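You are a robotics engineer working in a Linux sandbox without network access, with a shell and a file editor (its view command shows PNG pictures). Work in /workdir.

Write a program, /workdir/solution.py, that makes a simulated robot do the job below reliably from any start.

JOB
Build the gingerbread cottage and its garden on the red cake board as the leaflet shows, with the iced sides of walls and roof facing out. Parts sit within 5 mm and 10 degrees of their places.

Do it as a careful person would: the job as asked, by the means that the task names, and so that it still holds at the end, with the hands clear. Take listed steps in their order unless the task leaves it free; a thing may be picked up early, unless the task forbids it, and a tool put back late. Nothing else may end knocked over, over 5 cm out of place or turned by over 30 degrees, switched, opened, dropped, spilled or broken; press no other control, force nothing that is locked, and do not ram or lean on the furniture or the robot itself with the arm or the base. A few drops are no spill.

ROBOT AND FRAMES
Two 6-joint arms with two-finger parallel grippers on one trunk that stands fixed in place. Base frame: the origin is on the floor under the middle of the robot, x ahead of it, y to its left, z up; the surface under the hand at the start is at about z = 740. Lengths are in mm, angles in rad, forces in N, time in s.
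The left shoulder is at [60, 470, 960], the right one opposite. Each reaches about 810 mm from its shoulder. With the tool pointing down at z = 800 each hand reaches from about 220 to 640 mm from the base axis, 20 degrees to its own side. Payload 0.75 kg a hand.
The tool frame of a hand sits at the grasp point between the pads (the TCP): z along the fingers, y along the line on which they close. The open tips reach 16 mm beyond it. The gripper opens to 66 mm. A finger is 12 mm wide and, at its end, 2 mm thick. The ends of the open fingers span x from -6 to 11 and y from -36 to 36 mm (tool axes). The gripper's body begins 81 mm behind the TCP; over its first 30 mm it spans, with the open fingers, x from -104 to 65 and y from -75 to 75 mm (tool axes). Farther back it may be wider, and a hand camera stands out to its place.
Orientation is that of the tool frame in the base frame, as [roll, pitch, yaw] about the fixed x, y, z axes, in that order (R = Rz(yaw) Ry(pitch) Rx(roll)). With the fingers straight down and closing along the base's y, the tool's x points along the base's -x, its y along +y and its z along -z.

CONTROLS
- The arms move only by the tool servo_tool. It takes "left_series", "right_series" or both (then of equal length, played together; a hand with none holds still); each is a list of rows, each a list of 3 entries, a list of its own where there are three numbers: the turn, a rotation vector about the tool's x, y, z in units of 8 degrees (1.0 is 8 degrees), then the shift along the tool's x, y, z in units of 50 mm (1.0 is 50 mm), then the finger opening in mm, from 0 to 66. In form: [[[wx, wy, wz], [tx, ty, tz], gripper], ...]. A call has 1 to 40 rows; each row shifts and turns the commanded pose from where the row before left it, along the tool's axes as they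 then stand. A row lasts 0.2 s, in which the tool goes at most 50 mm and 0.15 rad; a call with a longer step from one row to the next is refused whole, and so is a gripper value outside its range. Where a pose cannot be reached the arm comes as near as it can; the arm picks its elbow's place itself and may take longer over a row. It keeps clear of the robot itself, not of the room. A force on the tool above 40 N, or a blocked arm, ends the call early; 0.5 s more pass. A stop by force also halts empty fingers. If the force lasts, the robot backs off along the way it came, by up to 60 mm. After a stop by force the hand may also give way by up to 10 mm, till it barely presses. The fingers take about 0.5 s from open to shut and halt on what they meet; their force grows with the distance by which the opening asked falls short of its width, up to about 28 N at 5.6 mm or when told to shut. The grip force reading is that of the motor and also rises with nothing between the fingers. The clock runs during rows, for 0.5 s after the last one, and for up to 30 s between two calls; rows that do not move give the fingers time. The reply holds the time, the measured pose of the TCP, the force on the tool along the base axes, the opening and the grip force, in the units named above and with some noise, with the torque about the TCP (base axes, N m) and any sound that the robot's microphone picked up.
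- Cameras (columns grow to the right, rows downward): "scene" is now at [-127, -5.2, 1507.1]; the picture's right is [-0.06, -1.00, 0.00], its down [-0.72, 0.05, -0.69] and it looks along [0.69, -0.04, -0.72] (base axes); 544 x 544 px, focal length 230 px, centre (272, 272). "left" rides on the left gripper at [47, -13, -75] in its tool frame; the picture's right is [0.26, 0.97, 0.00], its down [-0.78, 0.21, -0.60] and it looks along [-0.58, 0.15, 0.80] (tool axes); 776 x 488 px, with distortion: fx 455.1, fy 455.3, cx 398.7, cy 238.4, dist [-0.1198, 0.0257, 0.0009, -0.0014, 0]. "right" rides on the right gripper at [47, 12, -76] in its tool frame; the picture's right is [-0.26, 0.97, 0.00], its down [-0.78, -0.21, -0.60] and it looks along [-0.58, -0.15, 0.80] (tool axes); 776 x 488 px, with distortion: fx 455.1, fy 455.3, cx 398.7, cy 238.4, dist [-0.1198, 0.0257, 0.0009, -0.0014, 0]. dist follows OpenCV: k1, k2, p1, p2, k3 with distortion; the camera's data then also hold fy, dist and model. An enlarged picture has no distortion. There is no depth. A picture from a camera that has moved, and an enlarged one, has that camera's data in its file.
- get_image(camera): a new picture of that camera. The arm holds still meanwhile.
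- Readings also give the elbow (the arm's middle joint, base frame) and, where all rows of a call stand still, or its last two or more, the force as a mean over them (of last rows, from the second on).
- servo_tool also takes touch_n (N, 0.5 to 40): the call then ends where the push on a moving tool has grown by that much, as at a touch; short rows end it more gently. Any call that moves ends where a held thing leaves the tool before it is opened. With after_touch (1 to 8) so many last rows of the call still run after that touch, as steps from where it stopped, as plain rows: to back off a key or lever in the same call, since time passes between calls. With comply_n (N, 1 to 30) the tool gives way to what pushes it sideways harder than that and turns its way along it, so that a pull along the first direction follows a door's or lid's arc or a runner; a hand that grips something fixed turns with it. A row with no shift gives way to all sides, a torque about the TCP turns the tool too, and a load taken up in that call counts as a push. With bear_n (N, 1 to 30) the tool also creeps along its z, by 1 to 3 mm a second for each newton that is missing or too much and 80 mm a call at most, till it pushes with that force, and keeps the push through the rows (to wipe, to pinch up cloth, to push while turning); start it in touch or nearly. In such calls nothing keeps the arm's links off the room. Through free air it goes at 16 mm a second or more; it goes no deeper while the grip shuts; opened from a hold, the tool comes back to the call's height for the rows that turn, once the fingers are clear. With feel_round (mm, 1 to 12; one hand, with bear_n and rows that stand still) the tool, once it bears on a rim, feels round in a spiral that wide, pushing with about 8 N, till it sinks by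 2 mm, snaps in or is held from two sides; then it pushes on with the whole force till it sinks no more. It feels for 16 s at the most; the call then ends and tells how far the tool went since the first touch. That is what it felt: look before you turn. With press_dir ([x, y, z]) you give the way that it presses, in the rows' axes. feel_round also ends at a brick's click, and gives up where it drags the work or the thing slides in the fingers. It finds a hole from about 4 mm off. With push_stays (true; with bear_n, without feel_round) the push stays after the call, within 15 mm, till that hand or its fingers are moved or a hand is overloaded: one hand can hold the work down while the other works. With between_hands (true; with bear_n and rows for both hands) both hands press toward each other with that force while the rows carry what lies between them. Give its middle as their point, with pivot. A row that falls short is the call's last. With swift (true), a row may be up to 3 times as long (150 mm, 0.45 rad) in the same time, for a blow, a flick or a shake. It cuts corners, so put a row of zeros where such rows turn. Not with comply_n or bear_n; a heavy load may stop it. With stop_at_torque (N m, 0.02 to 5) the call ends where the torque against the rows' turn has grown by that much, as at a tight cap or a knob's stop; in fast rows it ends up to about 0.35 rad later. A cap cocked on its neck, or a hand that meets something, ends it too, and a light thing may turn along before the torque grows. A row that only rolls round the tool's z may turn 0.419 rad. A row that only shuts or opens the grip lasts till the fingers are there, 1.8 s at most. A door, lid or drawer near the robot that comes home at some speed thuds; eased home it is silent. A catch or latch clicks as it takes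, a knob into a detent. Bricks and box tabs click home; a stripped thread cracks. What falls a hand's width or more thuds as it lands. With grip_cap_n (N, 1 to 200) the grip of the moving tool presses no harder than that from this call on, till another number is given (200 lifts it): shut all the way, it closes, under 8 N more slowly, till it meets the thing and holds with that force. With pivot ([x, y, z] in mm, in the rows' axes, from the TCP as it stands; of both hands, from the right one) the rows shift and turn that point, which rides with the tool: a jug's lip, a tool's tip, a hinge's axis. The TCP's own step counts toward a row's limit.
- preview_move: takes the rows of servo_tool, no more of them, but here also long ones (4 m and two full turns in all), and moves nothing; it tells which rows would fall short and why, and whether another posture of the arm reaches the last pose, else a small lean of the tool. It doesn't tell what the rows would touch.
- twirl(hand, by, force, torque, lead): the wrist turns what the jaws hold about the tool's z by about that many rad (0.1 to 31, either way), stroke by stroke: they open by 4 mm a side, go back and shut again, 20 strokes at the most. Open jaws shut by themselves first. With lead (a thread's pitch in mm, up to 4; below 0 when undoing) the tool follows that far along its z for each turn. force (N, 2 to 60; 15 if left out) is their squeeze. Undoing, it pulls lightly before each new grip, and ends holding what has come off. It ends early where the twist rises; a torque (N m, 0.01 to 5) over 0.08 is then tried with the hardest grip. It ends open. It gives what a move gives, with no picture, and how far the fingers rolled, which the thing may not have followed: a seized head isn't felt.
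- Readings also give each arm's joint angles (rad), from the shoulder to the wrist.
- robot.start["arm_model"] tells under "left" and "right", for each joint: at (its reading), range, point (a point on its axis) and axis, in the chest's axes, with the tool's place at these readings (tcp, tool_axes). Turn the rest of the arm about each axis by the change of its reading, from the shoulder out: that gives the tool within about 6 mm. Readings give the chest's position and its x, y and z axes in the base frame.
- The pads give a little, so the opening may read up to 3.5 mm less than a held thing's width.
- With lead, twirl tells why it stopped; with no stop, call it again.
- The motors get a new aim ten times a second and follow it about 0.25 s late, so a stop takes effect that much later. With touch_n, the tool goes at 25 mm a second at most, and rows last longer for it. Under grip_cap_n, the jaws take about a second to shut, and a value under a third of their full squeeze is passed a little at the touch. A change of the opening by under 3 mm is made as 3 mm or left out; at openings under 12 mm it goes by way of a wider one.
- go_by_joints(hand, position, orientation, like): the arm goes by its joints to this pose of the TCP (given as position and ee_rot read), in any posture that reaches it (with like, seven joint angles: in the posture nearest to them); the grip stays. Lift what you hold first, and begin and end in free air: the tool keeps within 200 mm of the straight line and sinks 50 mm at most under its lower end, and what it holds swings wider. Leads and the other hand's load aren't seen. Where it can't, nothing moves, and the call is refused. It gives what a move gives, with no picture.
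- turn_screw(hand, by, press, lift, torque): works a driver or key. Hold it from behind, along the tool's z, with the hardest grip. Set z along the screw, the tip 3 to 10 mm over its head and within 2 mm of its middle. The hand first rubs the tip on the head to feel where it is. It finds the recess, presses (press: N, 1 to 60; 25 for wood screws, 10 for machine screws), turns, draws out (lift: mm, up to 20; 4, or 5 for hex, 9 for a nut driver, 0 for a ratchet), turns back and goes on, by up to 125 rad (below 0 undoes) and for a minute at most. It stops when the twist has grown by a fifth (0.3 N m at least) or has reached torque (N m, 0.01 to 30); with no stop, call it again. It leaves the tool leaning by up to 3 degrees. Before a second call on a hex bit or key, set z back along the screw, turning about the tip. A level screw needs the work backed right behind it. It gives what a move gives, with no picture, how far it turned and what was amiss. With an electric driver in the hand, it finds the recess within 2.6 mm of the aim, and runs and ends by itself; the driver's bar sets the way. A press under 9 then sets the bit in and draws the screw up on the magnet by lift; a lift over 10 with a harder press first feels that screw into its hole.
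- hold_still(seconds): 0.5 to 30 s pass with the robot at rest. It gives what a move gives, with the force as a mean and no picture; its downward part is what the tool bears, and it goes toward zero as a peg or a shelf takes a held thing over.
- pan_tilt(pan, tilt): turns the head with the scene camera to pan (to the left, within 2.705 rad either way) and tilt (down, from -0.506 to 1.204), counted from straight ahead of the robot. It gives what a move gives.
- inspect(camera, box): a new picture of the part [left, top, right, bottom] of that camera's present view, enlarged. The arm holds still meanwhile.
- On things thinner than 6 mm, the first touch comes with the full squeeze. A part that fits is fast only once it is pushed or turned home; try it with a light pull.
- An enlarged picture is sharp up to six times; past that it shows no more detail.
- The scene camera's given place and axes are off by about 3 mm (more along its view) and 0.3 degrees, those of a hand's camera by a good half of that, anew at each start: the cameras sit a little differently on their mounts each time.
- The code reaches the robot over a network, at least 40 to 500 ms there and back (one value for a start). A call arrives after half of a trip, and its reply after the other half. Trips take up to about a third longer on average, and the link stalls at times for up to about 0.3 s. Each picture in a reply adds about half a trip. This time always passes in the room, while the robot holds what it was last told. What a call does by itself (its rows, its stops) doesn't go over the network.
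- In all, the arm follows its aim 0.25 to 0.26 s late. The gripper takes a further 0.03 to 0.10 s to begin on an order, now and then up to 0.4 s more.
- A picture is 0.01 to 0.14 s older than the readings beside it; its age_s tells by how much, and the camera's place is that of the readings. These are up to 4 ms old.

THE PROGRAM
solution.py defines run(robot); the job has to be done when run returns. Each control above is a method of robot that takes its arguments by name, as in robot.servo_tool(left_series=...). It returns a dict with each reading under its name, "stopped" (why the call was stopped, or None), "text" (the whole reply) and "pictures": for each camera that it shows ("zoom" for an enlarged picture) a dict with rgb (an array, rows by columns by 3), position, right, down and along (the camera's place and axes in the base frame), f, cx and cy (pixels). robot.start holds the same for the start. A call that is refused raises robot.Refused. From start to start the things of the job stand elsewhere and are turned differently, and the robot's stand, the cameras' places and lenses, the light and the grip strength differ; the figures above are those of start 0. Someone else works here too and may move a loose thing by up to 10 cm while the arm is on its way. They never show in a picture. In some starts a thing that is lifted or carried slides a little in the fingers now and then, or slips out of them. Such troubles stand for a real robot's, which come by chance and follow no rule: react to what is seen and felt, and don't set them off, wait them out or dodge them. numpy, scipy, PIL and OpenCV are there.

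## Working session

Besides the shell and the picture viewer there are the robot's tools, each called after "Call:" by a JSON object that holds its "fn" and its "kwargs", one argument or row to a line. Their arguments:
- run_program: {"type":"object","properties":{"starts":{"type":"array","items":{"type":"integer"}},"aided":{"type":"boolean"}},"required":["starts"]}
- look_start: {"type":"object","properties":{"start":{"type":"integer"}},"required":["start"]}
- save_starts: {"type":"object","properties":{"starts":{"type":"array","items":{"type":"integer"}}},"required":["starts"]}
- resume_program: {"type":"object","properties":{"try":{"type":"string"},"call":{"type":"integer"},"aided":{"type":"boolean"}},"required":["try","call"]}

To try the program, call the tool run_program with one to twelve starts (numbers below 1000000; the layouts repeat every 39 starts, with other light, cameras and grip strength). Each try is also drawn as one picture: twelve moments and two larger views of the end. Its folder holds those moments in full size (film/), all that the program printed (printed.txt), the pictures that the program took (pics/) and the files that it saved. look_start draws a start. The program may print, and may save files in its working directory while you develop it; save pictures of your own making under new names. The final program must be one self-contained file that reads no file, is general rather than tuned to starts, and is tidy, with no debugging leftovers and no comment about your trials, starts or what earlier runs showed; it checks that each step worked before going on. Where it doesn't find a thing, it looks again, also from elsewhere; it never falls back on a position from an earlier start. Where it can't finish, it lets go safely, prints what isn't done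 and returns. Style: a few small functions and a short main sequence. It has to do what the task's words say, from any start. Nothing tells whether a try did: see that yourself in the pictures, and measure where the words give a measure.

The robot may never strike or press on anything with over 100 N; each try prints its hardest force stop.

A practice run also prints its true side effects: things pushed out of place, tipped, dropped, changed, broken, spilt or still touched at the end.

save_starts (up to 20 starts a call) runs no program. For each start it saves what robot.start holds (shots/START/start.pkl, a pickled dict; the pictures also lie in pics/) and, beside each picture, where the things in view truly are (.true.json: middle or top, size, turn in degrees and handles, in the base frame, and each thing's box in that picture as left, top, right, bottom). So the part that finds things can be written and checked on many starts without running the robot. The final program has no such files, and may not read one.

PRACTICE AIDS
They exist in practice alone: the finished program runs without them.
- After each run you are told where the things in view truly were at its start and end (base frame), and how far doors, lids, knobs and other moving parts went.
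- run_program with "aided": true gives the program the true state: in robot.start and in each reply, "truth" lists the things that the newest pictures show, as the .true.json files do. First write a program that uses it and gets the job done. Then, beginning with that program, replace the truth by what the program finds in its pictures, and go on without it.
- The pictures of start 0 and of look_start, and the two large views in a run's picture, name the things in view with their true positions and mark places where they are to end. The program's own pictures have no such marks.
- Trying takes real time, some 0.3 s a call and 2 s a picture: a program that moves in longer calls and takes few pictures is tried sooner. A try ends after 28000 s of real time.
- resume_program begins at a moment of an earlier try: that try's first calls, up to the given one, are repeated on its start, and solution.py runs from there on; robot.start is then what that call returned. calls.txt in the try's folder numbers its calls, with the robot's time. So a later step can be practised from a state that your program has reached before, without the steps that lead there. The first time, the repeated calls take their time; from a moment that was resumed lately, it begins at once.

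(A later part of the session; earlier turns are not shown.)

```bash
cd /workdir && wc -l src/*.py dev/*.py && cat src/a_geometry.py src/b_shapes.py
```

```text
   121 src/a_geometry.py
   273 src/b_shapes.py
   327 src/c_vision.py
   131 src/d_hand.py
   219 src/e_plan.py
   184 src/f_bench.py
   130 src/g_skills.py
   104 dev/ba.py
    45 dev/base.py
     8 dev/build.py
    24 dev/e1.py
    32 dev/e2.py
    34 dev/e3.py
    24 dev/e4.py
    51 dev/e5.py
    39 dev/fake.py
    81 dev/hooks.py
    17 dev/k2.py
    34 dev/kin.py
    23 dev/layouts.py
    25 dev/lib.py
     5 dev/mont.py
     9 dev/montage.py
    35 dev/pt.py
    14 dev/pt2.py
    15 dev/state.py
    31 dev/vt.py
  2035 total
"""Builds the gingerbread cottage and its garden on the cake board.

The program keeps a model of every thing on the table and fits it to the camera pictures.
Each part is picked, passed between the hands where needed, steered over its place by sight,
eased in and checked. Lengths are in mm, poses are 4 x 4 matrices.
"""
import itertools
from collections import namedtuple
from functools import cached_property

import cv2
import numpy as np
from numpy.linalg import inv, norm
from scipy.spatial import cKDTree
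from scipy.spatial.transform import Rotation

TABLE = 740.0
PLATE = 12.0
SLOPE = 40.0
X, Y, Z = np.eye(3)
RANDOM = np.random.default_rng(1)


class Setback(Exception):
    """A step didn't work, so it has to be looked at and tried again."""


# ---------------------------------------------------------------- poses

def pose(rotation=np.eye(3), position=(0, 0, 0)):
    matrix = np.zeros(np.shape(rotation)[:-2] + (4, 4))
    matrix[..., :3, :3], matrix[..., :3, 3], matrix[..., 3, 3] = rotation, position, 1
    return matrix


def shift(x=0.0, y=0.0, z=0.0):
    return pose(position=(x, y, z))


def turn(axis, degrees):
    return pose(Rotation.from_rotvec(np.multiply.outer(np.radians(degrees), axis)).as_matrix())


def apply(matrix, points):
    offset = matrix[:3, 3] if matrix.ndim == 2 else matrix[:, None, :3, 3]
    return np.asarray(points, float) @ matrix[..., :3, :3].swapaxes(-1, -2) + offset


def unit(vectors):
    return vectors / (norm(vectors, axis=-1, keepdims=True) + 1e-12)


def rotation_vector(matrix):
    return Rotation.from_matrix(matrix[..., :3, :3]).as_rotvec()


def gap(a, b):
    """Distance in mm and angle in degrees between two poses."""
    return norm((a - b)[..., :3, 3], axis=-1), np.degrees(norm(rotation_vector(inv(a) @ b), axis=-1))


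def frame(z, x, position=(0, 0, 0)):
    """The pose with this z axis whose x axis is nearest to x."""
    z = unit(np.asarray(z, float))
    x = unit(x - z * (z * x).sum(-1, keepdims=True))
    return pose(np.stack([x, np.cross(z, x), z], -1), position)


def straight(a, b, count):
    """Poses along the straight way from a to b."""
    step, shares = inv(a) @ b, np.linspace(0, 1, count)[:, None]
    return a @ pose(Rotation.from_rotvec(shares * rotation_vector(step)).as_matrix(), shares * step[:3, 3])


def thinned(points, spacing):
    """One of the points from each cell of a grid."""
    return points[np.unique(np.round(points / spacing), axis=0, return_index=True)[1]]


# ---------------------------------------------------------------- arm kinematics

SHOULDER = {'left': np.array([60, 470, 960.0]), 'right': np.array([60, -470, 960.0])}
MIRROR = {'left': np.array([-1, 1, 1, -1, 1, -1]), 'right': np.ones(6)}
UPPER_ARM, FOREARM, HAND = np.array([59.55, 0, 300]), 300.0, 199.8


def spin(axis, angle):
    """Rotation matrices about axis number 0, 1 or 2."""
    i, j = (axis + 1) % 3, (axis + 2) % 3
    matrix = np.zeros(np.shape(angle) + (3, 3))
    matrix[..., axis, axis] = 1
    matrix[..., i, i] = matrix[..., j, j] = np.cos(angle)
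    matrix[..., j, i], matrix[..., i, j] = np.sin(angle), -np.sin(angle)
    return matrix


def links(side, joints):
    """Poses of the upper arm, the forearm and the tool."""
    q = (joints * MIRROR[side]).T
    upper = pose(spin(2, q[0]) @ spin(1, q[1]), SHOULDER[side])
    fore = upper @ pose(spin(1, q[2]) @ spin(2, q[3]), UPPER_ARM)
    return upper, fore, fore @ pose(spin(1, q[4]) @ spin(2, q[5]), FOREARM * Z) @ shift(z=HAND)


def tool_pose(side, joints):
    return links(side, joints)[2]


def joints_for(side, tool):
    """Joint angles for a tool pose or an array of them; NaN where the arm is too short."""
    wrist = tool[..., :3, 3] - HAND * tool[..., :3, 2] - SHOULDER[side]
    upper, crook = norm(UPPER_ARM), np.arctan2(UPPER_ARM[0], UPPER_ARM[2])
    cosine = ((wrist ** 2).sum(-1) - upper ** 2 - FOREARM ** 2) / (2 * upper * FOREARM)
    bend = np.arccos(np.where(abs(cosine) <= 1, cosine, np.nan))
    waist = np.arctan2(wrist[..., 1], wrist[..., 0])
    lean = (np.arctan2(norm(wrist[..., :2], axis=-1), wrist[..., 2]) - crook
            - np.arctan2(FOREARM * np.sin(bend), upper + FOREARM * np.cos(bend)))
    rest = (spin(2, waist) @ spin(1, lean + bend + crook)).swapaxes(-1, -2) @ tool[..., :3, :3]
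    hand = [np.arctan2(rest[..., 1, 2], rest[..., 0, 2]), np.arccos(rest[..., 2, 2].clip(-1, 1)),
            np.arctan2(rest[..., 2, 1], -rest[..., 2, 0])]
    return np.stack([waist, lean, bend + crook] + hand, -1) * MIRROR[side]


# ---------------------------------------------------------------- shapes

WHITE, SHADED, RED, CHERRY = (230, 222, 208), (175, 168, 156), (172, 52, 46), (215, 55, 48)
GINGER, GREEN, WOOD, DARK = (185, 108, 54), (55, 135, 58), (190, 142, 82), (48, 45, 45)
PINK, PURPLE, YELLOW = (230, 90, 135), (110, 42, 155), (225, 168, 35)
UPRIGHT = turn(X, 90)


class Shape:
    """A solid given as faces: (loops of corners, colour), the outer loop counter-clockwise."""

    def __init__(self, faces, grain=3):
        self.faces, self.grain = faces, grain
        loops = [(k, loop) for k, (face, _) in enumerate(faces) for loop in face]
        self.face = np.concatenate([[k] * len(loop) for k, loop in loops])
        self.edges = np.concatenate([np.stack([loop, np.roll(loop, -1, 0)], 1) for _, loop in loops])
        self.normals = unit(np.array([np.cross(f[0], np.roll(f[0], -1, 0)).sum(0) for f, _ in faces]))
        self.anchors = np.array([face[0].mean(0) for face, _ in faces])
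        self.colours = np.array([colour for _, colour in faces], np.float32)
        low, high = self.edges.min((0, 1)), self.edges.max((0, 1))
        self.middle, self.radius = (low + high) / 2, norm(high - low) / 2

    @cached_property
    def cloud(self):
        """Points all over the surface."""
        points = []
        for (loops, _), normal in zip(self.faces, self.normals):
            plane = frame(normal, loops[0][1] - loops[0][0], loops[0][0])
            spots, inset = insets([apply(inv(plane), loop)[:, :2] for loop in loops], self.grain)
            points.append(apply(plane, level(spots[inset > -0.7], 0)))
        return thinned(np.concatenate(points), 0.7 * self.grain)


def insets(loops, spacing):
    """A grid over a flat face with holes, and how far within its edges each spot lies."""
    ranges = [np.linspace(a, b, int((b - a) / spacing) + 2) for a, b in zip(loops[0].min(0), loops[0].max(0))]
    spots = list(itertools.product(*ranges))
    outer, *holes = [[cv2.pointPolygonTest(loop, spot, True) for spot in spots] for loop in map(np.float32, loops)]
    return np.array(spots), np.min([outer, *-np.array(holes)], 0)


def moved(matrix, faces):
    return [([apply(matrix, loop) for loop in loops], colour) for loops, colour in faces]


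def level(outline, z):
    return np.column_stack([outline, np.full(len(outline), z)]).astype(float)


def rectangle(x0, x1, y0, y1):
    return np.array([(x0, y0), (x1, y0), (x1, y1), (x0, y1)], float)


def arc(x, y, radius, start=0, end=360, steps=16):
    angles = np.radians(np.linspace(start, end, steps + 1))
    return np.column_stack([x + radius * np.cos(angles), y + radius * np.sin(angles)])


def mirrored(half):
    """A whole outline from its right half, listed upward."""
    return np.array(list(half) + [(-x, y) for x, y in half[::-1] if x], float)


def sleeve(rings, colour):
    return [([np.array([a[i - 1], a[i], b[i], b[i - 1]])], colour)
            for a, b in zip(rings, rings[1:]) for i in range(len(a))]


def loft(rings, colour):
    return sleeve(rings, colour) + [([rings[0][::-1]], colour), ([rings[-1]], colour)]


def prism(outline, z0, z1, colour):
    return loft([level(outline, z0), level(outline, z1)], colour)


def box(x0, x1, y0, y1, z0, z1, colour):
    return prism(rectangle(x0, x1, y0, y1), z0, z1, colour)


def circles(profile):
    return [level(arc(0, 0, radius)[:-1], z) for radius, z in profile]


def collar(foot, top, mouth, bore, height, throat):
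    """A round socket."""
    return (sleeve(circles([(foot, 0), (top, height), (mouth, height)]), WHITE)
            + sleeve(circles([(mouth, height), (bore, throat), (bore, 0)]), SHADED))


def bars(length, span, height):
    """Two bevelled bars along x with a gap of span between them."""
    near, thick, bevel = span / 2, p('bar_w', 5), p('bar_b', 2)
    section = [(near, 0), (near + thick, 0), (near + thick, height - p('bar_r', 0.8)), (near + thick - p('bar_r', 0.8), height),
               (near + bevel, height), (near, height - p('bar_d', 3))]
    bar = moved(frame(X, Y), prism(section, -length / 2, length / 2, WHITE))
    bar[0] = (bar[0][0], SHADED)
    return bar + moved(turn(Z, 180), bar)


def socket(width, height, depth=6.0):
    """A frame of bars round a foot that is width along x and depth along y."""
    play, lap = p('play', 1.4), p('lap', 5)
    return (bars(width + play + lap, depth + play, height)
            + moved(turn(Z, 90), bars(depth + play + lap, width + play, height)))


def slab(length, width, radius, colour):
    x, y = length / 2 - radius, width / 2 - radius
    corners = [(x, y), (-x, y), (-x, -y), (x, -y)]
    outline = np.vstack([arc(*c, radius, 90 * k, 90 * k + 90, 3) for k, c in enumerate(corners)])
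    return prism(outline, -PLATE, 0, colour)


def cookie(outline, icing, colour=GINGER, holes=(), both_sides=False):
    """A flat part, x across, z up and iced on its -y side."""
    rings = [outline] + [hole[::-1] for hole in holes]
    faces = [([level(r, 3) for r in rings], colour), ([level(r, -3)[::-1] for r in rings], colour)]
    for ring in rings:
        faces += sleeve([level(ring, -3), level(ring, 3)], colour)
    for line in icing:
        line = np.array(line, float)
        beside = unit(np.gradient(line, axis=0)) @ [[0, -1], [1, 0]] * p('ice_w', 0.95)
        band = [([level(np.vstack([line + beside, (line - beside)[::-1]]), 3 + p('ice_h', 0.7))], WHITE)]
        faces += band + (moved(turn(Y, 180), band) if both_sides else [])
    return Shape(moved(UPRIGHT, faces))


def window(x, z, half):
    steps = (-half, 0, half)
    return ([[(x - half, z + d), (x + half, z + d)] for d in steps]
            + [[(x + d, z - half), (x + d, z + half)] for d in steps])


def slot(mouth, end):
    """The outline of a cross-lap slot at x = 45, from its inner to its outer lip."""
    half, lip = p('slot_w', 3.7), mouth + np.sign(end - mouth) * 2
    return [(43 - half, mouth), (45 - half, lip), (45 - half, end), (45 + half, end),
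            (45 + half, lip), (47 + half, mouth)]


PEAK = p('eave', 56) + 65 * np.tan(np.radians(SLOPE))


def wall_shape():
    outline = mirrored([(65, 0), (65, 66)] + slot(66, p('wslot', 32))[::-1])
    x, z, half = p('wwx', 19), p('wwz', 33), p('wwh', 11)
    return cookie(outline, window(x, z, half) + window(-x, z, half))


def gable_shape(with_door):
    a, b, top = p('tab0', 52.4), p('tab1', 36.4), p('tabh', 9.5)
    tab = np.array([(a, 0), (a, top - 2), (a - 2, top), (b + 2, top), (b, top - 2), (b, 0)])
    tab = apply(shift(0, PEAK) @ turn(Z, -SLOPE), level(tab, 0))[:, :2]
    doorway = [(0, p('dw3', 43)), (p('dw1', 9.2), p('dw2', 39.2)), (13, p('dw0', 30)), (13, 0)] if with_door else []
    outline = mirrored(doorway + slot(0, p('gslot', 34)) + [(65, 0), (65, p('eave', 56)), *tab, (0, PEAK)])
    z, r = p('rwz', 77), p('rwr', 10.7)
    icing = [arc(0, z, r), [(-r, z), (r, z)], [(0, z - r), (0, z + r)]]
    r = p('archr', 17)
    arch = [[(r, 2), *arc(0, p('archz', 30), r, 0, 180, 8), (-r, 2)]]
    return cookie(outline, icing + (arch if with_door else window(0, p('gwz', 33), p('gwh', 14))))


def roof_shape():
    x, z = p('notchx', 5.5), p('notchz', 87.2)
    outline = mirrored([(65, 0), (65, 92), (x, 92), (x, z)])
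    h = p('holew', 4.5)
    holes = [rectangle(x - h, x + h, p('hole0', 38.5), p('hole1', 56.8)) for x in (-45, 45)]
    icing = [arc(16 * k - 8 * (count - 1), p('scz', 12.5) + p('scd', 16) * row, p('scr', 7.8), 180, 360, 5)
             for row, count in enumerate((8, 7, 4, 3, 8)) for k in range(count)]
    return cookie(outline, icing, holes=holes)


def door_shape():
    outline = mirrored([(10.5, 0), (12, 1.5), (12, p('do0', 30)), (p('do1', 8.5), p('do2', 38.5)), (0, 42)])
    return cookie(outline, [arc(0, p('doz', 27.5), p('dor', 6))], CHERRY, both_sides=True)


def tree_shape():
    w = p('trw', 9.5)
    outline = mirrored([(w - 3, 0), (w, 3), (w, p('tr0', 16)), (23, p('tr0', 16)), (p('tr1', 11), p('tr2', 36)), (p('tr3', 17.3), p('tr2', 36)),
                        (p('tr4', 6.5), p('tr5', 54)), (p('tr6', 11.5), p('tr5', 54)), (0, 72)])
    icing = [[(-x, z + sag), (-x / 2, z), (x / 2, z), (x, z + sag)]
             for x, z, sag in ((15, p('ga0', 20.7), 3), (11, p('ga1', 39.7), 3), (p('ga3', 6), p('ga2', 57), 2))]
    return cookie(outline, icing, GREEN, both_sides=True)


def fence_shape():
    z = p('fe0', 28)
    outline = mirrored([(25, 0), (27, 2), (27, z), (18, 37), (9, z), (0, 37)])
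    icing = [[(-24, p('fe1', 20.5)), (24, p('fe1', 20.5))]] + [[(x, p('fe2', 13)), (x, p('fe3', 30.5))] for x in (-18, 0, 18)]
    return cookie(outline, icing, both_sides=True)


def chimney_shape():
    x, y, z, top = p('chx', 15), p('chy', 12), p('chz', 11.5), p('chtop', 32.5)
    section = mirrored([(x - z / np.tan(np.radians(SLOPE)), z), (x, 0), (x, top)])
    return Shape(moved(UPRIGHT, prism(section, -y, y, GINGER)) + box(-16, 16, -13, 13, top, 38, WHITE)
                 + box(-p('tox', 3), p('tox', 3), -p('toy', 4), p('toy', 4), p('toz', 0.5), z, GINGER))


def lollipop_shape():
    ball = arc(0, p('ballz', 52.5), p('ballr', 10.4), -76, 76, 6)
    return Shape(loft(circles(ball), PINK) + loft(circles([(p('stick', 2.5), 0), (p('stick', 2.5), 43)]), WHITE))


def gumdrop_shape(colour):
    return Shape(loft(circles([(p('gd0', 8.8), 0), (p('gd1', 9), 4), (p('gd2', 8.5), 11), (p('gd3', 6.7), 16), (p('gd4', 3), 19.3)]), colour))


ACROSS = turn(Z, -90)
HOUSE = shift(p('house', 45))
DOOR_PLACE = shift(p('doorx', -22), p('doory', -18.5))
TREE_PLACES = [shift(x, y) @ ACROSS for x, y in ((p('tx0', 88), p('ty', 110)), (p('tx1', 18), p('ty', 110)), (p('tx0', 88), -p('ty', 110)))]
LOLLIPOP_PLACES = [shift(p('lx', -46), y) for y in (p('ly', 95), -p('ly', 95))]
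FENCE_PLACES = [shift(p('fx', -102), y) @ ACROSS for y in (p('fy', 98), -p('fy', 98))]
RING_PLACES = [shift(x, y) for x in (p('rx0', -62), p('rx1', -105)) for y in (p('ry', 30), -p('ry', 30))]
RACK_SLOTS = [shift(54 * k - 135, -20) @ ACROSS for k in range(6)]
RACK_DOOR, RACK_CHIMNEY = shift(-110, -20 + 110), shift(-35, -20 + 110) @ ACROSS
TRAY_TREES = [shift(p('ttx', 70), y) @ ACROSS for y in (75, 0, -75)]
TRAY_FENCES = [shift(p('ttx', 70) - 130, y) @ ACROSS for y in (50, -50)]
TRAY_CONES = [shift(p('tcx', 0), y) for y in (p('tcy', 50), p('tcy2', -30))]
TRAY_RINGS = [shift(p('trx', -125), y * p('try', 25) + p('try0', 0)) for y in (-3, -1, 1, 3)]


def spread(places, faces):
    return [face for place in places for face in moved(place, faces)]


def board_shape():
    rails = bars(p('rail_l', 74), 6 + p('play', 1.4), p('rail_h', 7)) + moved(turn(Z, 90), bars(p('stop_l', 13), p('stop_s', 131.4), p('stop_h', 7)))
    return Shape(slab(p('bl', 250), p('bw', 280), 1.5, RED) + spread([HOUSE @ shift(y=45), HOUSE @ shift(y=-45)], rails)
                 + moved(DOOR_PLACE, socket(24, p('door_h', 12))) + spread(TREE_PLACES, socket(2 * p('trw', 9.5), p('tree_h', 12)))
                 + spread(FENCE_PLACES, socket(54, p('fence_h', 12)))
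                 + spread(LOLLIPOP_PLACES, collar(p('c0', 9.7), p('c1', 7.8), p('c2', 3.3), p('c2', 3.3), p('c_h', 16), 15))
                 + spread(RING_PLACES, collar(p('r0', 13.5), p('r1', 13), p('r2', 10.3), p('r3', 10), p('r_h', 6), 2)))


def rack_shape():
    holders = [face for place, height in zip(RACK_SLOTS, (p('h0', 12), p('h0', 12), p('h1', 22), p('h1', 22), p('h2', 14), p('h2', 14)))
               for face in moved(place, socket(130, height))]
    return Shape(moved(shift(p('rox', 0), p('roy', 0)), slab(p('rl', 318), p('rw', 228), 10, WHITE)) + holders + moved(RACK_DOOR, socket(24, p('h3', 12)))
                 + moved(RACK_CHIMNEY, socket(30, p('h4', 5), 24)))


def tray_shape():
    return Shape(moved(shift(0, p('toy0', 0)), slab(p('tl', 290), p('tw', 225), 10, WHITE)) + spread(TRAY_TREES, socket(2 * p('trw', 9.5), p('h5', 12)))
                 + spread(TRAY_FENCES, socket(54, p('h6', 12)))
                 + spread(TRAY_CONES, collar(p('tc0', 8), p('tc1', 6.5), 3.3, 3.3, p('tc_h', 16), 15))
                 + spread(TRAY_RINGS, collar(p('tr_0', 12.5), p('tr_0', 12.5), p('tr_1', 10), p('tr_1', 10), p('tr_h', 3), 2)))


def leaflet_shape():
    return Shape(moved(shift(190, 0, -PLATE) @ turn(Y, 20), box(0, 4, -215, 215, 0, 297, WHITE)), grain=8)


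def finger_shape():
    """The finger on the tool's +y side, with its pad at y = 0."""
    sections = [(-68, -20, 20, p('fi6', 3), p('fi7', 20)), (p('fz1', -52), p('fx1', -26), p('fx2', 26), p('fi4', 1), p('fi5', 21)),
                (p('fz2', -44), p('fx3', -27), p('fx4', 28.5), p('fi4', 1), p('fi5', 21)),
                (p('fz3', -31), p('fx5', -21), p('fx6', 21), p('fi2', 0.7), p('fi3', 16)),
                (p('fz4', 16.5), p('fx7', -2.5), p('fx8', 7.5), p('fi0', 0), p('fi1', 2))]
    return loft([level(rectangle(*section), z) for z, *section in sections], DARK)


def palm_shape(side):
    """The gripper's rail, motor, cameras and wrist."""
    lens = -13 if side == 'left' else 13
    return Shape(box(-20, 20, -75, 75, -95, -70, DARK) + box(-34, 32, -35, 35, -94, -80, DARK)
                 + box(-38, 15, -17, 17, -165, -93, DARK) + box(-114, -38, -22, 22, -134, -92, DARK)
                 + box(30, 64, lens - 9, lens + 9, -91, -77, DARK) + box(-22, 22, -28, 28, -220, -135, DARK), grain=6)
```

```bash
cd /workdir && cat src/c_vision.py
```

```text
# ---------------------------------------------------------------- the model and its pictures

SURE, DOUBTFUL = 0.5, 0.3


class Body:
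    """A thing in the model; local is its pose in its parent's frame."""

    def __init__(self, name, shape=None, parent=None, local=np.eye(4), sharp=True):
        self.name, self.shape, self.parent, self.local, self.sharp = name, shape, parent, local, sharp

    @property
    def pose(self):
        return self.parent.pose @ self.local if self.parent else self.local

    @property
    def centre(self):
        return apply(self.pose, self.shape.middle)

    def put(self, where, parent):
        self.parent, self.local = parent, inv(parent.pose) @ where if parent else where

    def rides_on(self, other):
        return self is other or (self.parent is not None and self.parent.rides_on(other))

    def twists(self):
        """The body's six freedoms in its own frame, as rows of (shift, turn)."""
        return np.diag([1, 1, 1] + [np.radians(1)] * 3)

    def nudge(self, step):
        self.local = self.local @ pose(Rotation.from_rotvec(np.radians(step[3:])).as_matrix(), step[:3])


def tones(rgb):
    """Brightness and two hues, on a log scale so that their steps ignore the light."""
    mix = np.array([[1, 1, 1], [3, -3, 0], [0, 3, -3]], np.float32) / 3
    return cv2.GaussianBlur(cv2.transform(np.log(rgb + np.float32(25)), mix), (0, 0), 0.9)


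def near_clipped(edges, face, near=5.0):
    """Cuts the faces' edges at a plane just ahead of the camera."""
    behind = edges[:, :, 2] < near
    cut = behind[:, 0] != behind[:, 1]
    a, b = edges[cut, 0], edges[cut, 1]
    crossings = a + (b - a) * ((near - a[:, 2]) / (b[:, 2] - a[:, 2]))[:, None]
    stubs = np.stack([np.where(behind[cut, :1], b, a), crossings], 1)
    whole = ~behind.any(1)
    return (np.concatenate([edges[whole], stubs, crossings.reshape(-1, 2, 3)]),
            np.concatenate([face[whole], face[cut], face[cut][::2]]))


def runs(starts, counts):
    """For ranges of integers: which range each member belongs to, and the members."""
    which = np.repeat(np.arange(len(counts)), counts)
    return which, np.arange(len(which)) + (starts - np.cumsum(counts) + counts)[which]


def rasterise(corners, face, planes, width, height):
    """The nearest face at each pixel, as nearness * 2 ** 16 + its number + 1."""
    (u0, v0), (u1, v1) = corners.transpose(1, 2, 0)
    top, bottom = np.ceil(np.sort([v0, v1], 0) - 0.5).clip(0, height).astype(int)
    edge, row = runs(top, bottom - top)
    column = np.ceil(u0[edge] + (row + 0.5 - v0[edge]) * (u1 - u0)[edge] / (v1 - v0)[edge] - 0.5)
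    crossings = np.sort((face[edge] * height + row) * (width + 1) + column.clip(0, width).astype(int))
    line, first = np.divmod(crossings[::2], width + 1)
    span, column = runs(first, crossings[1::2] - crossings[::2])
    face, row = np.divmod(line, height)
    a, b, c = planes[face].T * 1e9
    nearness = (a[span] * column + (a / 2 + b * (row + 0.5) + c)[span]).astype(int)
    keys = np.zeros(height * width, int)
    np.maximum.at(keys, (row * width)[span] + column, (nearness << 16) + (face + 1)[span])
    return keys.reshape(height, width)


class View:
    """A picture together with the body of the camera that took it."""

    def __init__(self, camera, picture):
        self.camera, self.rgb = camera, picture['rgb']
        self.focal, self.centre = picture['f'], np.array([picture['cx'], picture['cy']])
        self.size = np.array(self.rgb.shape[1::-1]) // 8 * 8
        self.rgb = self.rgb[:self.size[1], :self.size[0]]

    def pixels(self, points):
        local = apply(inv(self.camera.pose), points)
        return local[..., :2] / local[..., 2:] * self.focal + self.centre

    def rays(self, pixels):
        """Directions to these pixels, one unit long along the camera's axis."""
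        slopes = (np.asarray(pixels, float) - self.centre) / self.focal
        return np.concatenate([slopes, np.ones_like(slopes[..., :1])], -1) @ self.camera.pose[:3, :3].T

    def at_height(self, pixels, z):
        eye, rays = self.camera.pose[:3, 3], self.rays(pixels)
        return eye + rays * ((z - eye[2]) / rays[..., 2:])

    def may_show(self, body):
        corners = self.rays([(0, 0), (self.size[0], 0), self.size, (0, self.size[1])])
        walls = unit(np.cross(corners, np.roll(corners, -1, 0)))
        return (walls @ (body.centre - self.camera.pose[:3, 3])).min() > -body.shape.radius

    def render(self, bodies, scale):
        """The model as this camera sees it: depth keys, and each face's colour and owner."""
        seen_from = inv(self.camera.pose)
        edges, faces, planes, colours, owners = [], [], [], [[WOOD]], [-1]
        for number, body in enumerate(bodies):
            shape, world = body.shape, body.pose
            local = seen_from @ world
            normals = shape.normals @ local[:3, :3].T
            offsets = (normals * apply(local, shape.anchors)).sum(1)
            front = (offsets < -1e-3)[shape.face]
            edges.append(apply(local, shape.edges[front]))
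            faces.append(shape.face[front] + len(owners) - 1)
            planes.append(normals / np.minimum(offsets, -1e-3)[:, None])
            colours.append(shape.colours * (0.78 + 0.22 * shape.normals @ world[2, :3])[:, None])
            owners += [number] * len(normals)
        edges, faces = near_clipped(np.concatenate(edges), np.concatenate(faces))
        focal, (cx, cy) = self.focal / scale, self.centre / scale
        planes = np.concatenate(planes) @ np.array([[1, 0, -cx], [0, 1, -cy], [0, 0, focal]]) / focal
        keys = rasterise(edges[..., :2] / edges[..., 2:] * focal + (cx, cy), faces, planes, *self.size // scale)
        return keys, np.concatenate(colours).astype(np.float32), np.array(owners)


def camera_pose(picture):
    return frame(picture['along'], np.array(picture['right']), picture['position'])


class Camera(Body):
    """Takes enlarged pictures of a ball of space."""

    def __init__(self, robot, name, parent, local):
        super().__init__(name, None, parent, local)
        self.robot, self.whole = robot, View(self, robot.start['pictures'][name])

    def box(self, centre, radius):
        depth = max(apply(inv(self.pose), centre)[2], 1)
        size, half = self.whole.size, max(radius * self.whole.focal / depth, 20)
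        half = np.minimum(half * size / size[1], size / 2)
        middle = self.whole.pixels(centre).clip(half, size - half)
        return np.concatenate([middle - half, middle + half])

    def snap(self, centre, radius):
        reply = self.robot.inspect(camera=self.name, box=self.box(centre, radius).tolist())
        return View(self, reply['pictures']['zoom'])

    def foresee(self, centre, radius):
        """The view that snap would give, without its picture."""
        box = self.box(centre, radius)
        zoom = self.whole.size[0] / (box[2] - box[0])
        cx, cy = (self.whole.centre - box[:2]) * zoom
        return View(self, {'rgb': self.whole.rgb, 'f': self.whole.focal * zoom, 'cx': cx, 'cy': cy})


class Outline:
    """Points on the model's visible edges in one view, to be matched with its picture."""

    def __init__(self, view, bodies, scale, most=260):
        bodies = [body for body in bodies if view.may_show(body)] or bodies
        keys, colours, owners = view.render(bodies, scale // 2)
        size = tuple(view.size // scale)
        drawn = cv2.resize(colours[keys & 0xFFFF], size, interpolation=cv2.INTER_AREA)
        self.drawn = tones(drawn)
        self.real = tones(cv2.resize(view.rgb, size, interpolation=cv2.INTER_AREA))
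        nearest = cv2.dilate(keys.astype(float), np.ones((5, 5)))[::2, ::2].astype(int)
        slopes = np.stack(np.gradient(self.drawn, axis=(1, 0)), 2)
        owner = owners[nearest & 0xFFFF]
        on_edge = (slopes ** 2).sum((2, 3)) > 0.05 ** 2
        on_edge &= cv2.morphologyEx((keys & 0xFFFF).astype(np.uint16), cv2.MORPH_GRADIENT,
                                    np.ones((2, 2)))[1::2, 1::2] > 0
        on_edge &= np.array([body.sharp for body in bodies] + [False])[owner]
        on_edge[:4], on_edge[-4:], on_edge[:, :4], on_edge[:, -4:] = False, False, False, False
        rows, columns = np.nonzero(on_edge)
        crowd = np.bincount(owner[rows, columns], minlength=1)[owner[rows, columns]]
        keep = RANDOM.random(len(rows)) * crowd < most * np.sqrt(crowd / most).clip(1)
        rows, columns = rows[keep], columns[keep]
        self.view, self.bodies, self.scale, self.owner = view, bodies, scale, owner[rows, columns]
        self.spots = np.column_stack([columns, rows]).astype(np.float32)
        self.slopes = slopes[rows, columns]
        self.normals = np.linalg.eigh(self.slopes @ self.slopes.swapaxes(1, 2))[1][..., 1]
        self.depths = 1e9 / (nearest[rows, columns] >> 16)

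    def flow(self, free):
        """How far each point moves in the picture for one sigma of each freedom."""
        camera = self.view.camera.pose
        rays = self.view.rays((self.spots + 0.5) * self.scale)
        points, slopes = camera[:3, 3] + rays * self.depths[:, None], rays @ camera[:3, :2]
        columns = []
        for node, sigma in free.items():
            rides = np.array([body.rides_on(node) for body in self.bodies], float)[self.owner]
            rides -= self.view.camera.rides_on(node)
            twists, at = node.twists() * np.array(sigma)[:, None], node.pose
            motion = twists[:, :3] + np.cross(twists[:, 3:], apply(inv(at), points)[:, None])
            motion = motion @ (at[:3, :3].T @ camera[:3, :3]) * (rides / self.depths)[:, None, None]
            columns.append(motion[..., :2] - motion[..., 2:] * slopes[:, None])
        return np.concatenate(columns, 1) * self.view.focal / self.scale

    def rates(self, free):
        """The part of the flow that goes across the edges."""
        return np.einsum('nkd,nd->nk', self.flow(free), self.normals)

    def profiles(self, image, reach):
        line = self.spots[:, None] + np.arange(-reach, reach + 1, dtype=np.float32)[:, None] * self.normals[:, None]
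        return np.diff(cv2.remap(image, line, None, cv2.INTER_LINEAR, borderMode=cv2.BORDER_REPLICATE), axis=1)

    def likeness(self, reach):
        """For each point and each shift across its edge, the match from -1 to 1."""
        if not len(self.spots):
            return np.zeros((0, 2 * reach + 1))
        drawn = self.profiles(self.drawn, 3) * np.hanning(8)[1:-1, None]
        real = np.lib.stride_tricks.sliding_window_view(self.profiles(self.real, reach + 3), 6, 1)
        real = real * np.hanning(8)[1:-1]
        return (2 * np.einsum('nkc,nsck->ns', drawn, real)
                / ((drawn ** 2).sum((1, 2))[:, None] + (real ** 2).sum((2, 3)) + 0.002))

    def scorer(self, flow):
        """A function that rates many trial steps by the edges that they bring into line."""
        flow = flow.astype(np.float32)
        moving = np.nonzero(abs(flow).max((1, 2)) > 0.02)[0]
        use = moving[::len(moving) // 250 + 1]
        real = np.stack(np.gradient(self.real, axis=(1, 0)), 2).reshape(*self.real.shape[:2], 6)
        real, drawn = np.pad(real, ((1, 1), (1, 1), (0, 0))), self.slopes[use].reshape(-1, 6)
        limit, power = np.array(real.shape[1::-1]) - 1, (drawn ** 2).sum(1) + 0.001

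        def score(steps):
            spots = self.spots[use] + np.tensordot(steps.astype(np.float32), flow[use], (1, 1)) + 1.5
            spots = spots.clip(0, limit).astype(int)
            found = real.reshape(-1, 6).take(spots[..., 1] * real.shape[1] + spots[..., 0], 0)
            match = 2 * np.einsum('knc,nc->kn', found, drawn) / (np.einsum('knc,knc->kn', found, found) + power)
            return (match.clip(0) ** 2).sum(1) * len(moving) / max(len(use), 1)
        return score


def rough_step(outlines, free, offset):
    """Searches the freedoms of each body in turn, widely at first and then round the best trials."""
    step = np.zeros(len(offset))
    flows = [outline.flow(free) for outline in outlines]
    for k in range(len(free)):
        own, scorers = slice(6 * k, 6 * k + 6), []
        for outline, flow in zip(outlines, flows):
            scorers.append(outline.scorer(flow[:, own]))
        best = np.zeros((1, 6))
        for width, count in ((1.2, 700), (0.4, 250), (0.2, 200), (0.1, 150), (0.05, 100)):
            trials = best[np.arange(count) % len(best)]
            trials = np.vstack([best, trials + width * RANDOM.normal(size=(count, 6))])
            merit = sum(score(trials) for score in scorers) - 0.5 * ((trials + offset[own]) ** 2).sum(1)
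            best = trials[np.argsort(-merit)[:count // 30]]
        step[own] = best[0]
        for outline, flow in zip(outlines, flows):
            outline.spots = outline.spots + np.tensordot(flow[:, own], best[0], (1, 0)).astype(np.float32)
    return step


def fine_step(outlines, free, offset, reach):
    """Robust least squares on the edges' shifts. Gives the step, each point's match and the information."""
    rates = np.concatenate([o.rates(free) for o in outlines])
    curves = np.concatenate([o.likeness(reach) for o in outlines])
    shifts, rows, step = np.arange(-reach, reach + 1), np.arange(len(rates)), np.zeros(len(offset))
    for window in np.geomspace(reach / 1.5, 0.7, 7):
        expected = rates @ step
        peak = (curves - 0.15 * ((shifts - expected[:, None]) / (window + 1)) ** 2)[:, 1:-1].argmax(1) + 1
        before, match, after = (curves[rows, peak + d] for d in (-1, 0, 1))
        found = shifts[peak] + ((after - before) / (2 * (2 * match - before - after).clip(0.02))).clip(-1, 1)
        match = match * np.exp(-0.5 * ((found - expected) / (1.3 * window)) ** 2)
        weights = (match - 0.3).clip(0)
        information = rates.T * weights @ rates + np.eye(len(step))
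        step = np.linalg.solve(information, rates.T @ (weights * found) - offset)
    return step, match, information


class Fit:
    """Moves the free bodies, each within its six sigmas, till the model matches the views."""

    def __init__(self, views, bodies, sought, steady={}, rough=(8, 4)):
        self.views, self.free = views, sought | steady
        self.sigmas = np.concatenate(list(self.free.values()))
        self.offset = np.zeros(len(self.sigmas))
        for scale in rough:
            self.advance(rough_step([Outline(v, bodies, scale) for v in views], sought, self.offset))
        for scale, reach in ((4, 5), (2, 5), (2, 3)):
            outlines = [Outline(v, bodies, scale) for v in views]
            step, matches, _ = fine_step(outlines, self.free, self.offset, reach)
            self.advance(step)
        self.matched, self.state = matches > 0.55, snapshot(self.free)
        self.owners = np.concatenate([np.array(o.bodies)[o.owner] for o in outlines])
        self.sources = np.concatenate([[o.view] * len(o.owner) for o in outlines])

    def advance(self, step):
        self.offset += step
        for node, part in zip(self.free, (step * self.sigmas).reshape(-1, 6)):
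            node.nudge(part)

    def support(self, body):
        """The share of a body's visible edges that the pictures bear out."""
        own = self.owners == body
        return self.matched[own].sum() / (own.sum() + 10)

    def agreement(self, view):
        own = self.sources == view
        return (self.matched[own].sum() + 30) / (own.sum() + 50)

    def trust(self, body):
        return min([self.support(body)] + [self.agreement(view) for view in self.views])


def snapshot(nodes):
    return {node: dict(vars(node)) for node in nodes}


def restore(state):
    for node, values in state.items():
        vars(node).update(values)
        node.nudge(np.zeros(6))


def careful_fit(views, bodies, sought, subject, steady={}):
    """Fits, and searches again more widely as long as the pictures don't bear the result out."""
    start, fits = snapshot(sought | steady), []
    for width in (1, 2, 3, 4):
        restore(start)
        fits.append(Fit(views, bodies, {node: width * np.array(sigma) for node, sigma in sought.items()}, steady))
        if fits[-1].trust(subject) > SURE:
            break
    best = max(fits, key=lambda fit: fit.trust(subject) + fit.matched.mean() + 0.04 * (fit is fits[0]))
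    restore(best.state)
    return best
```

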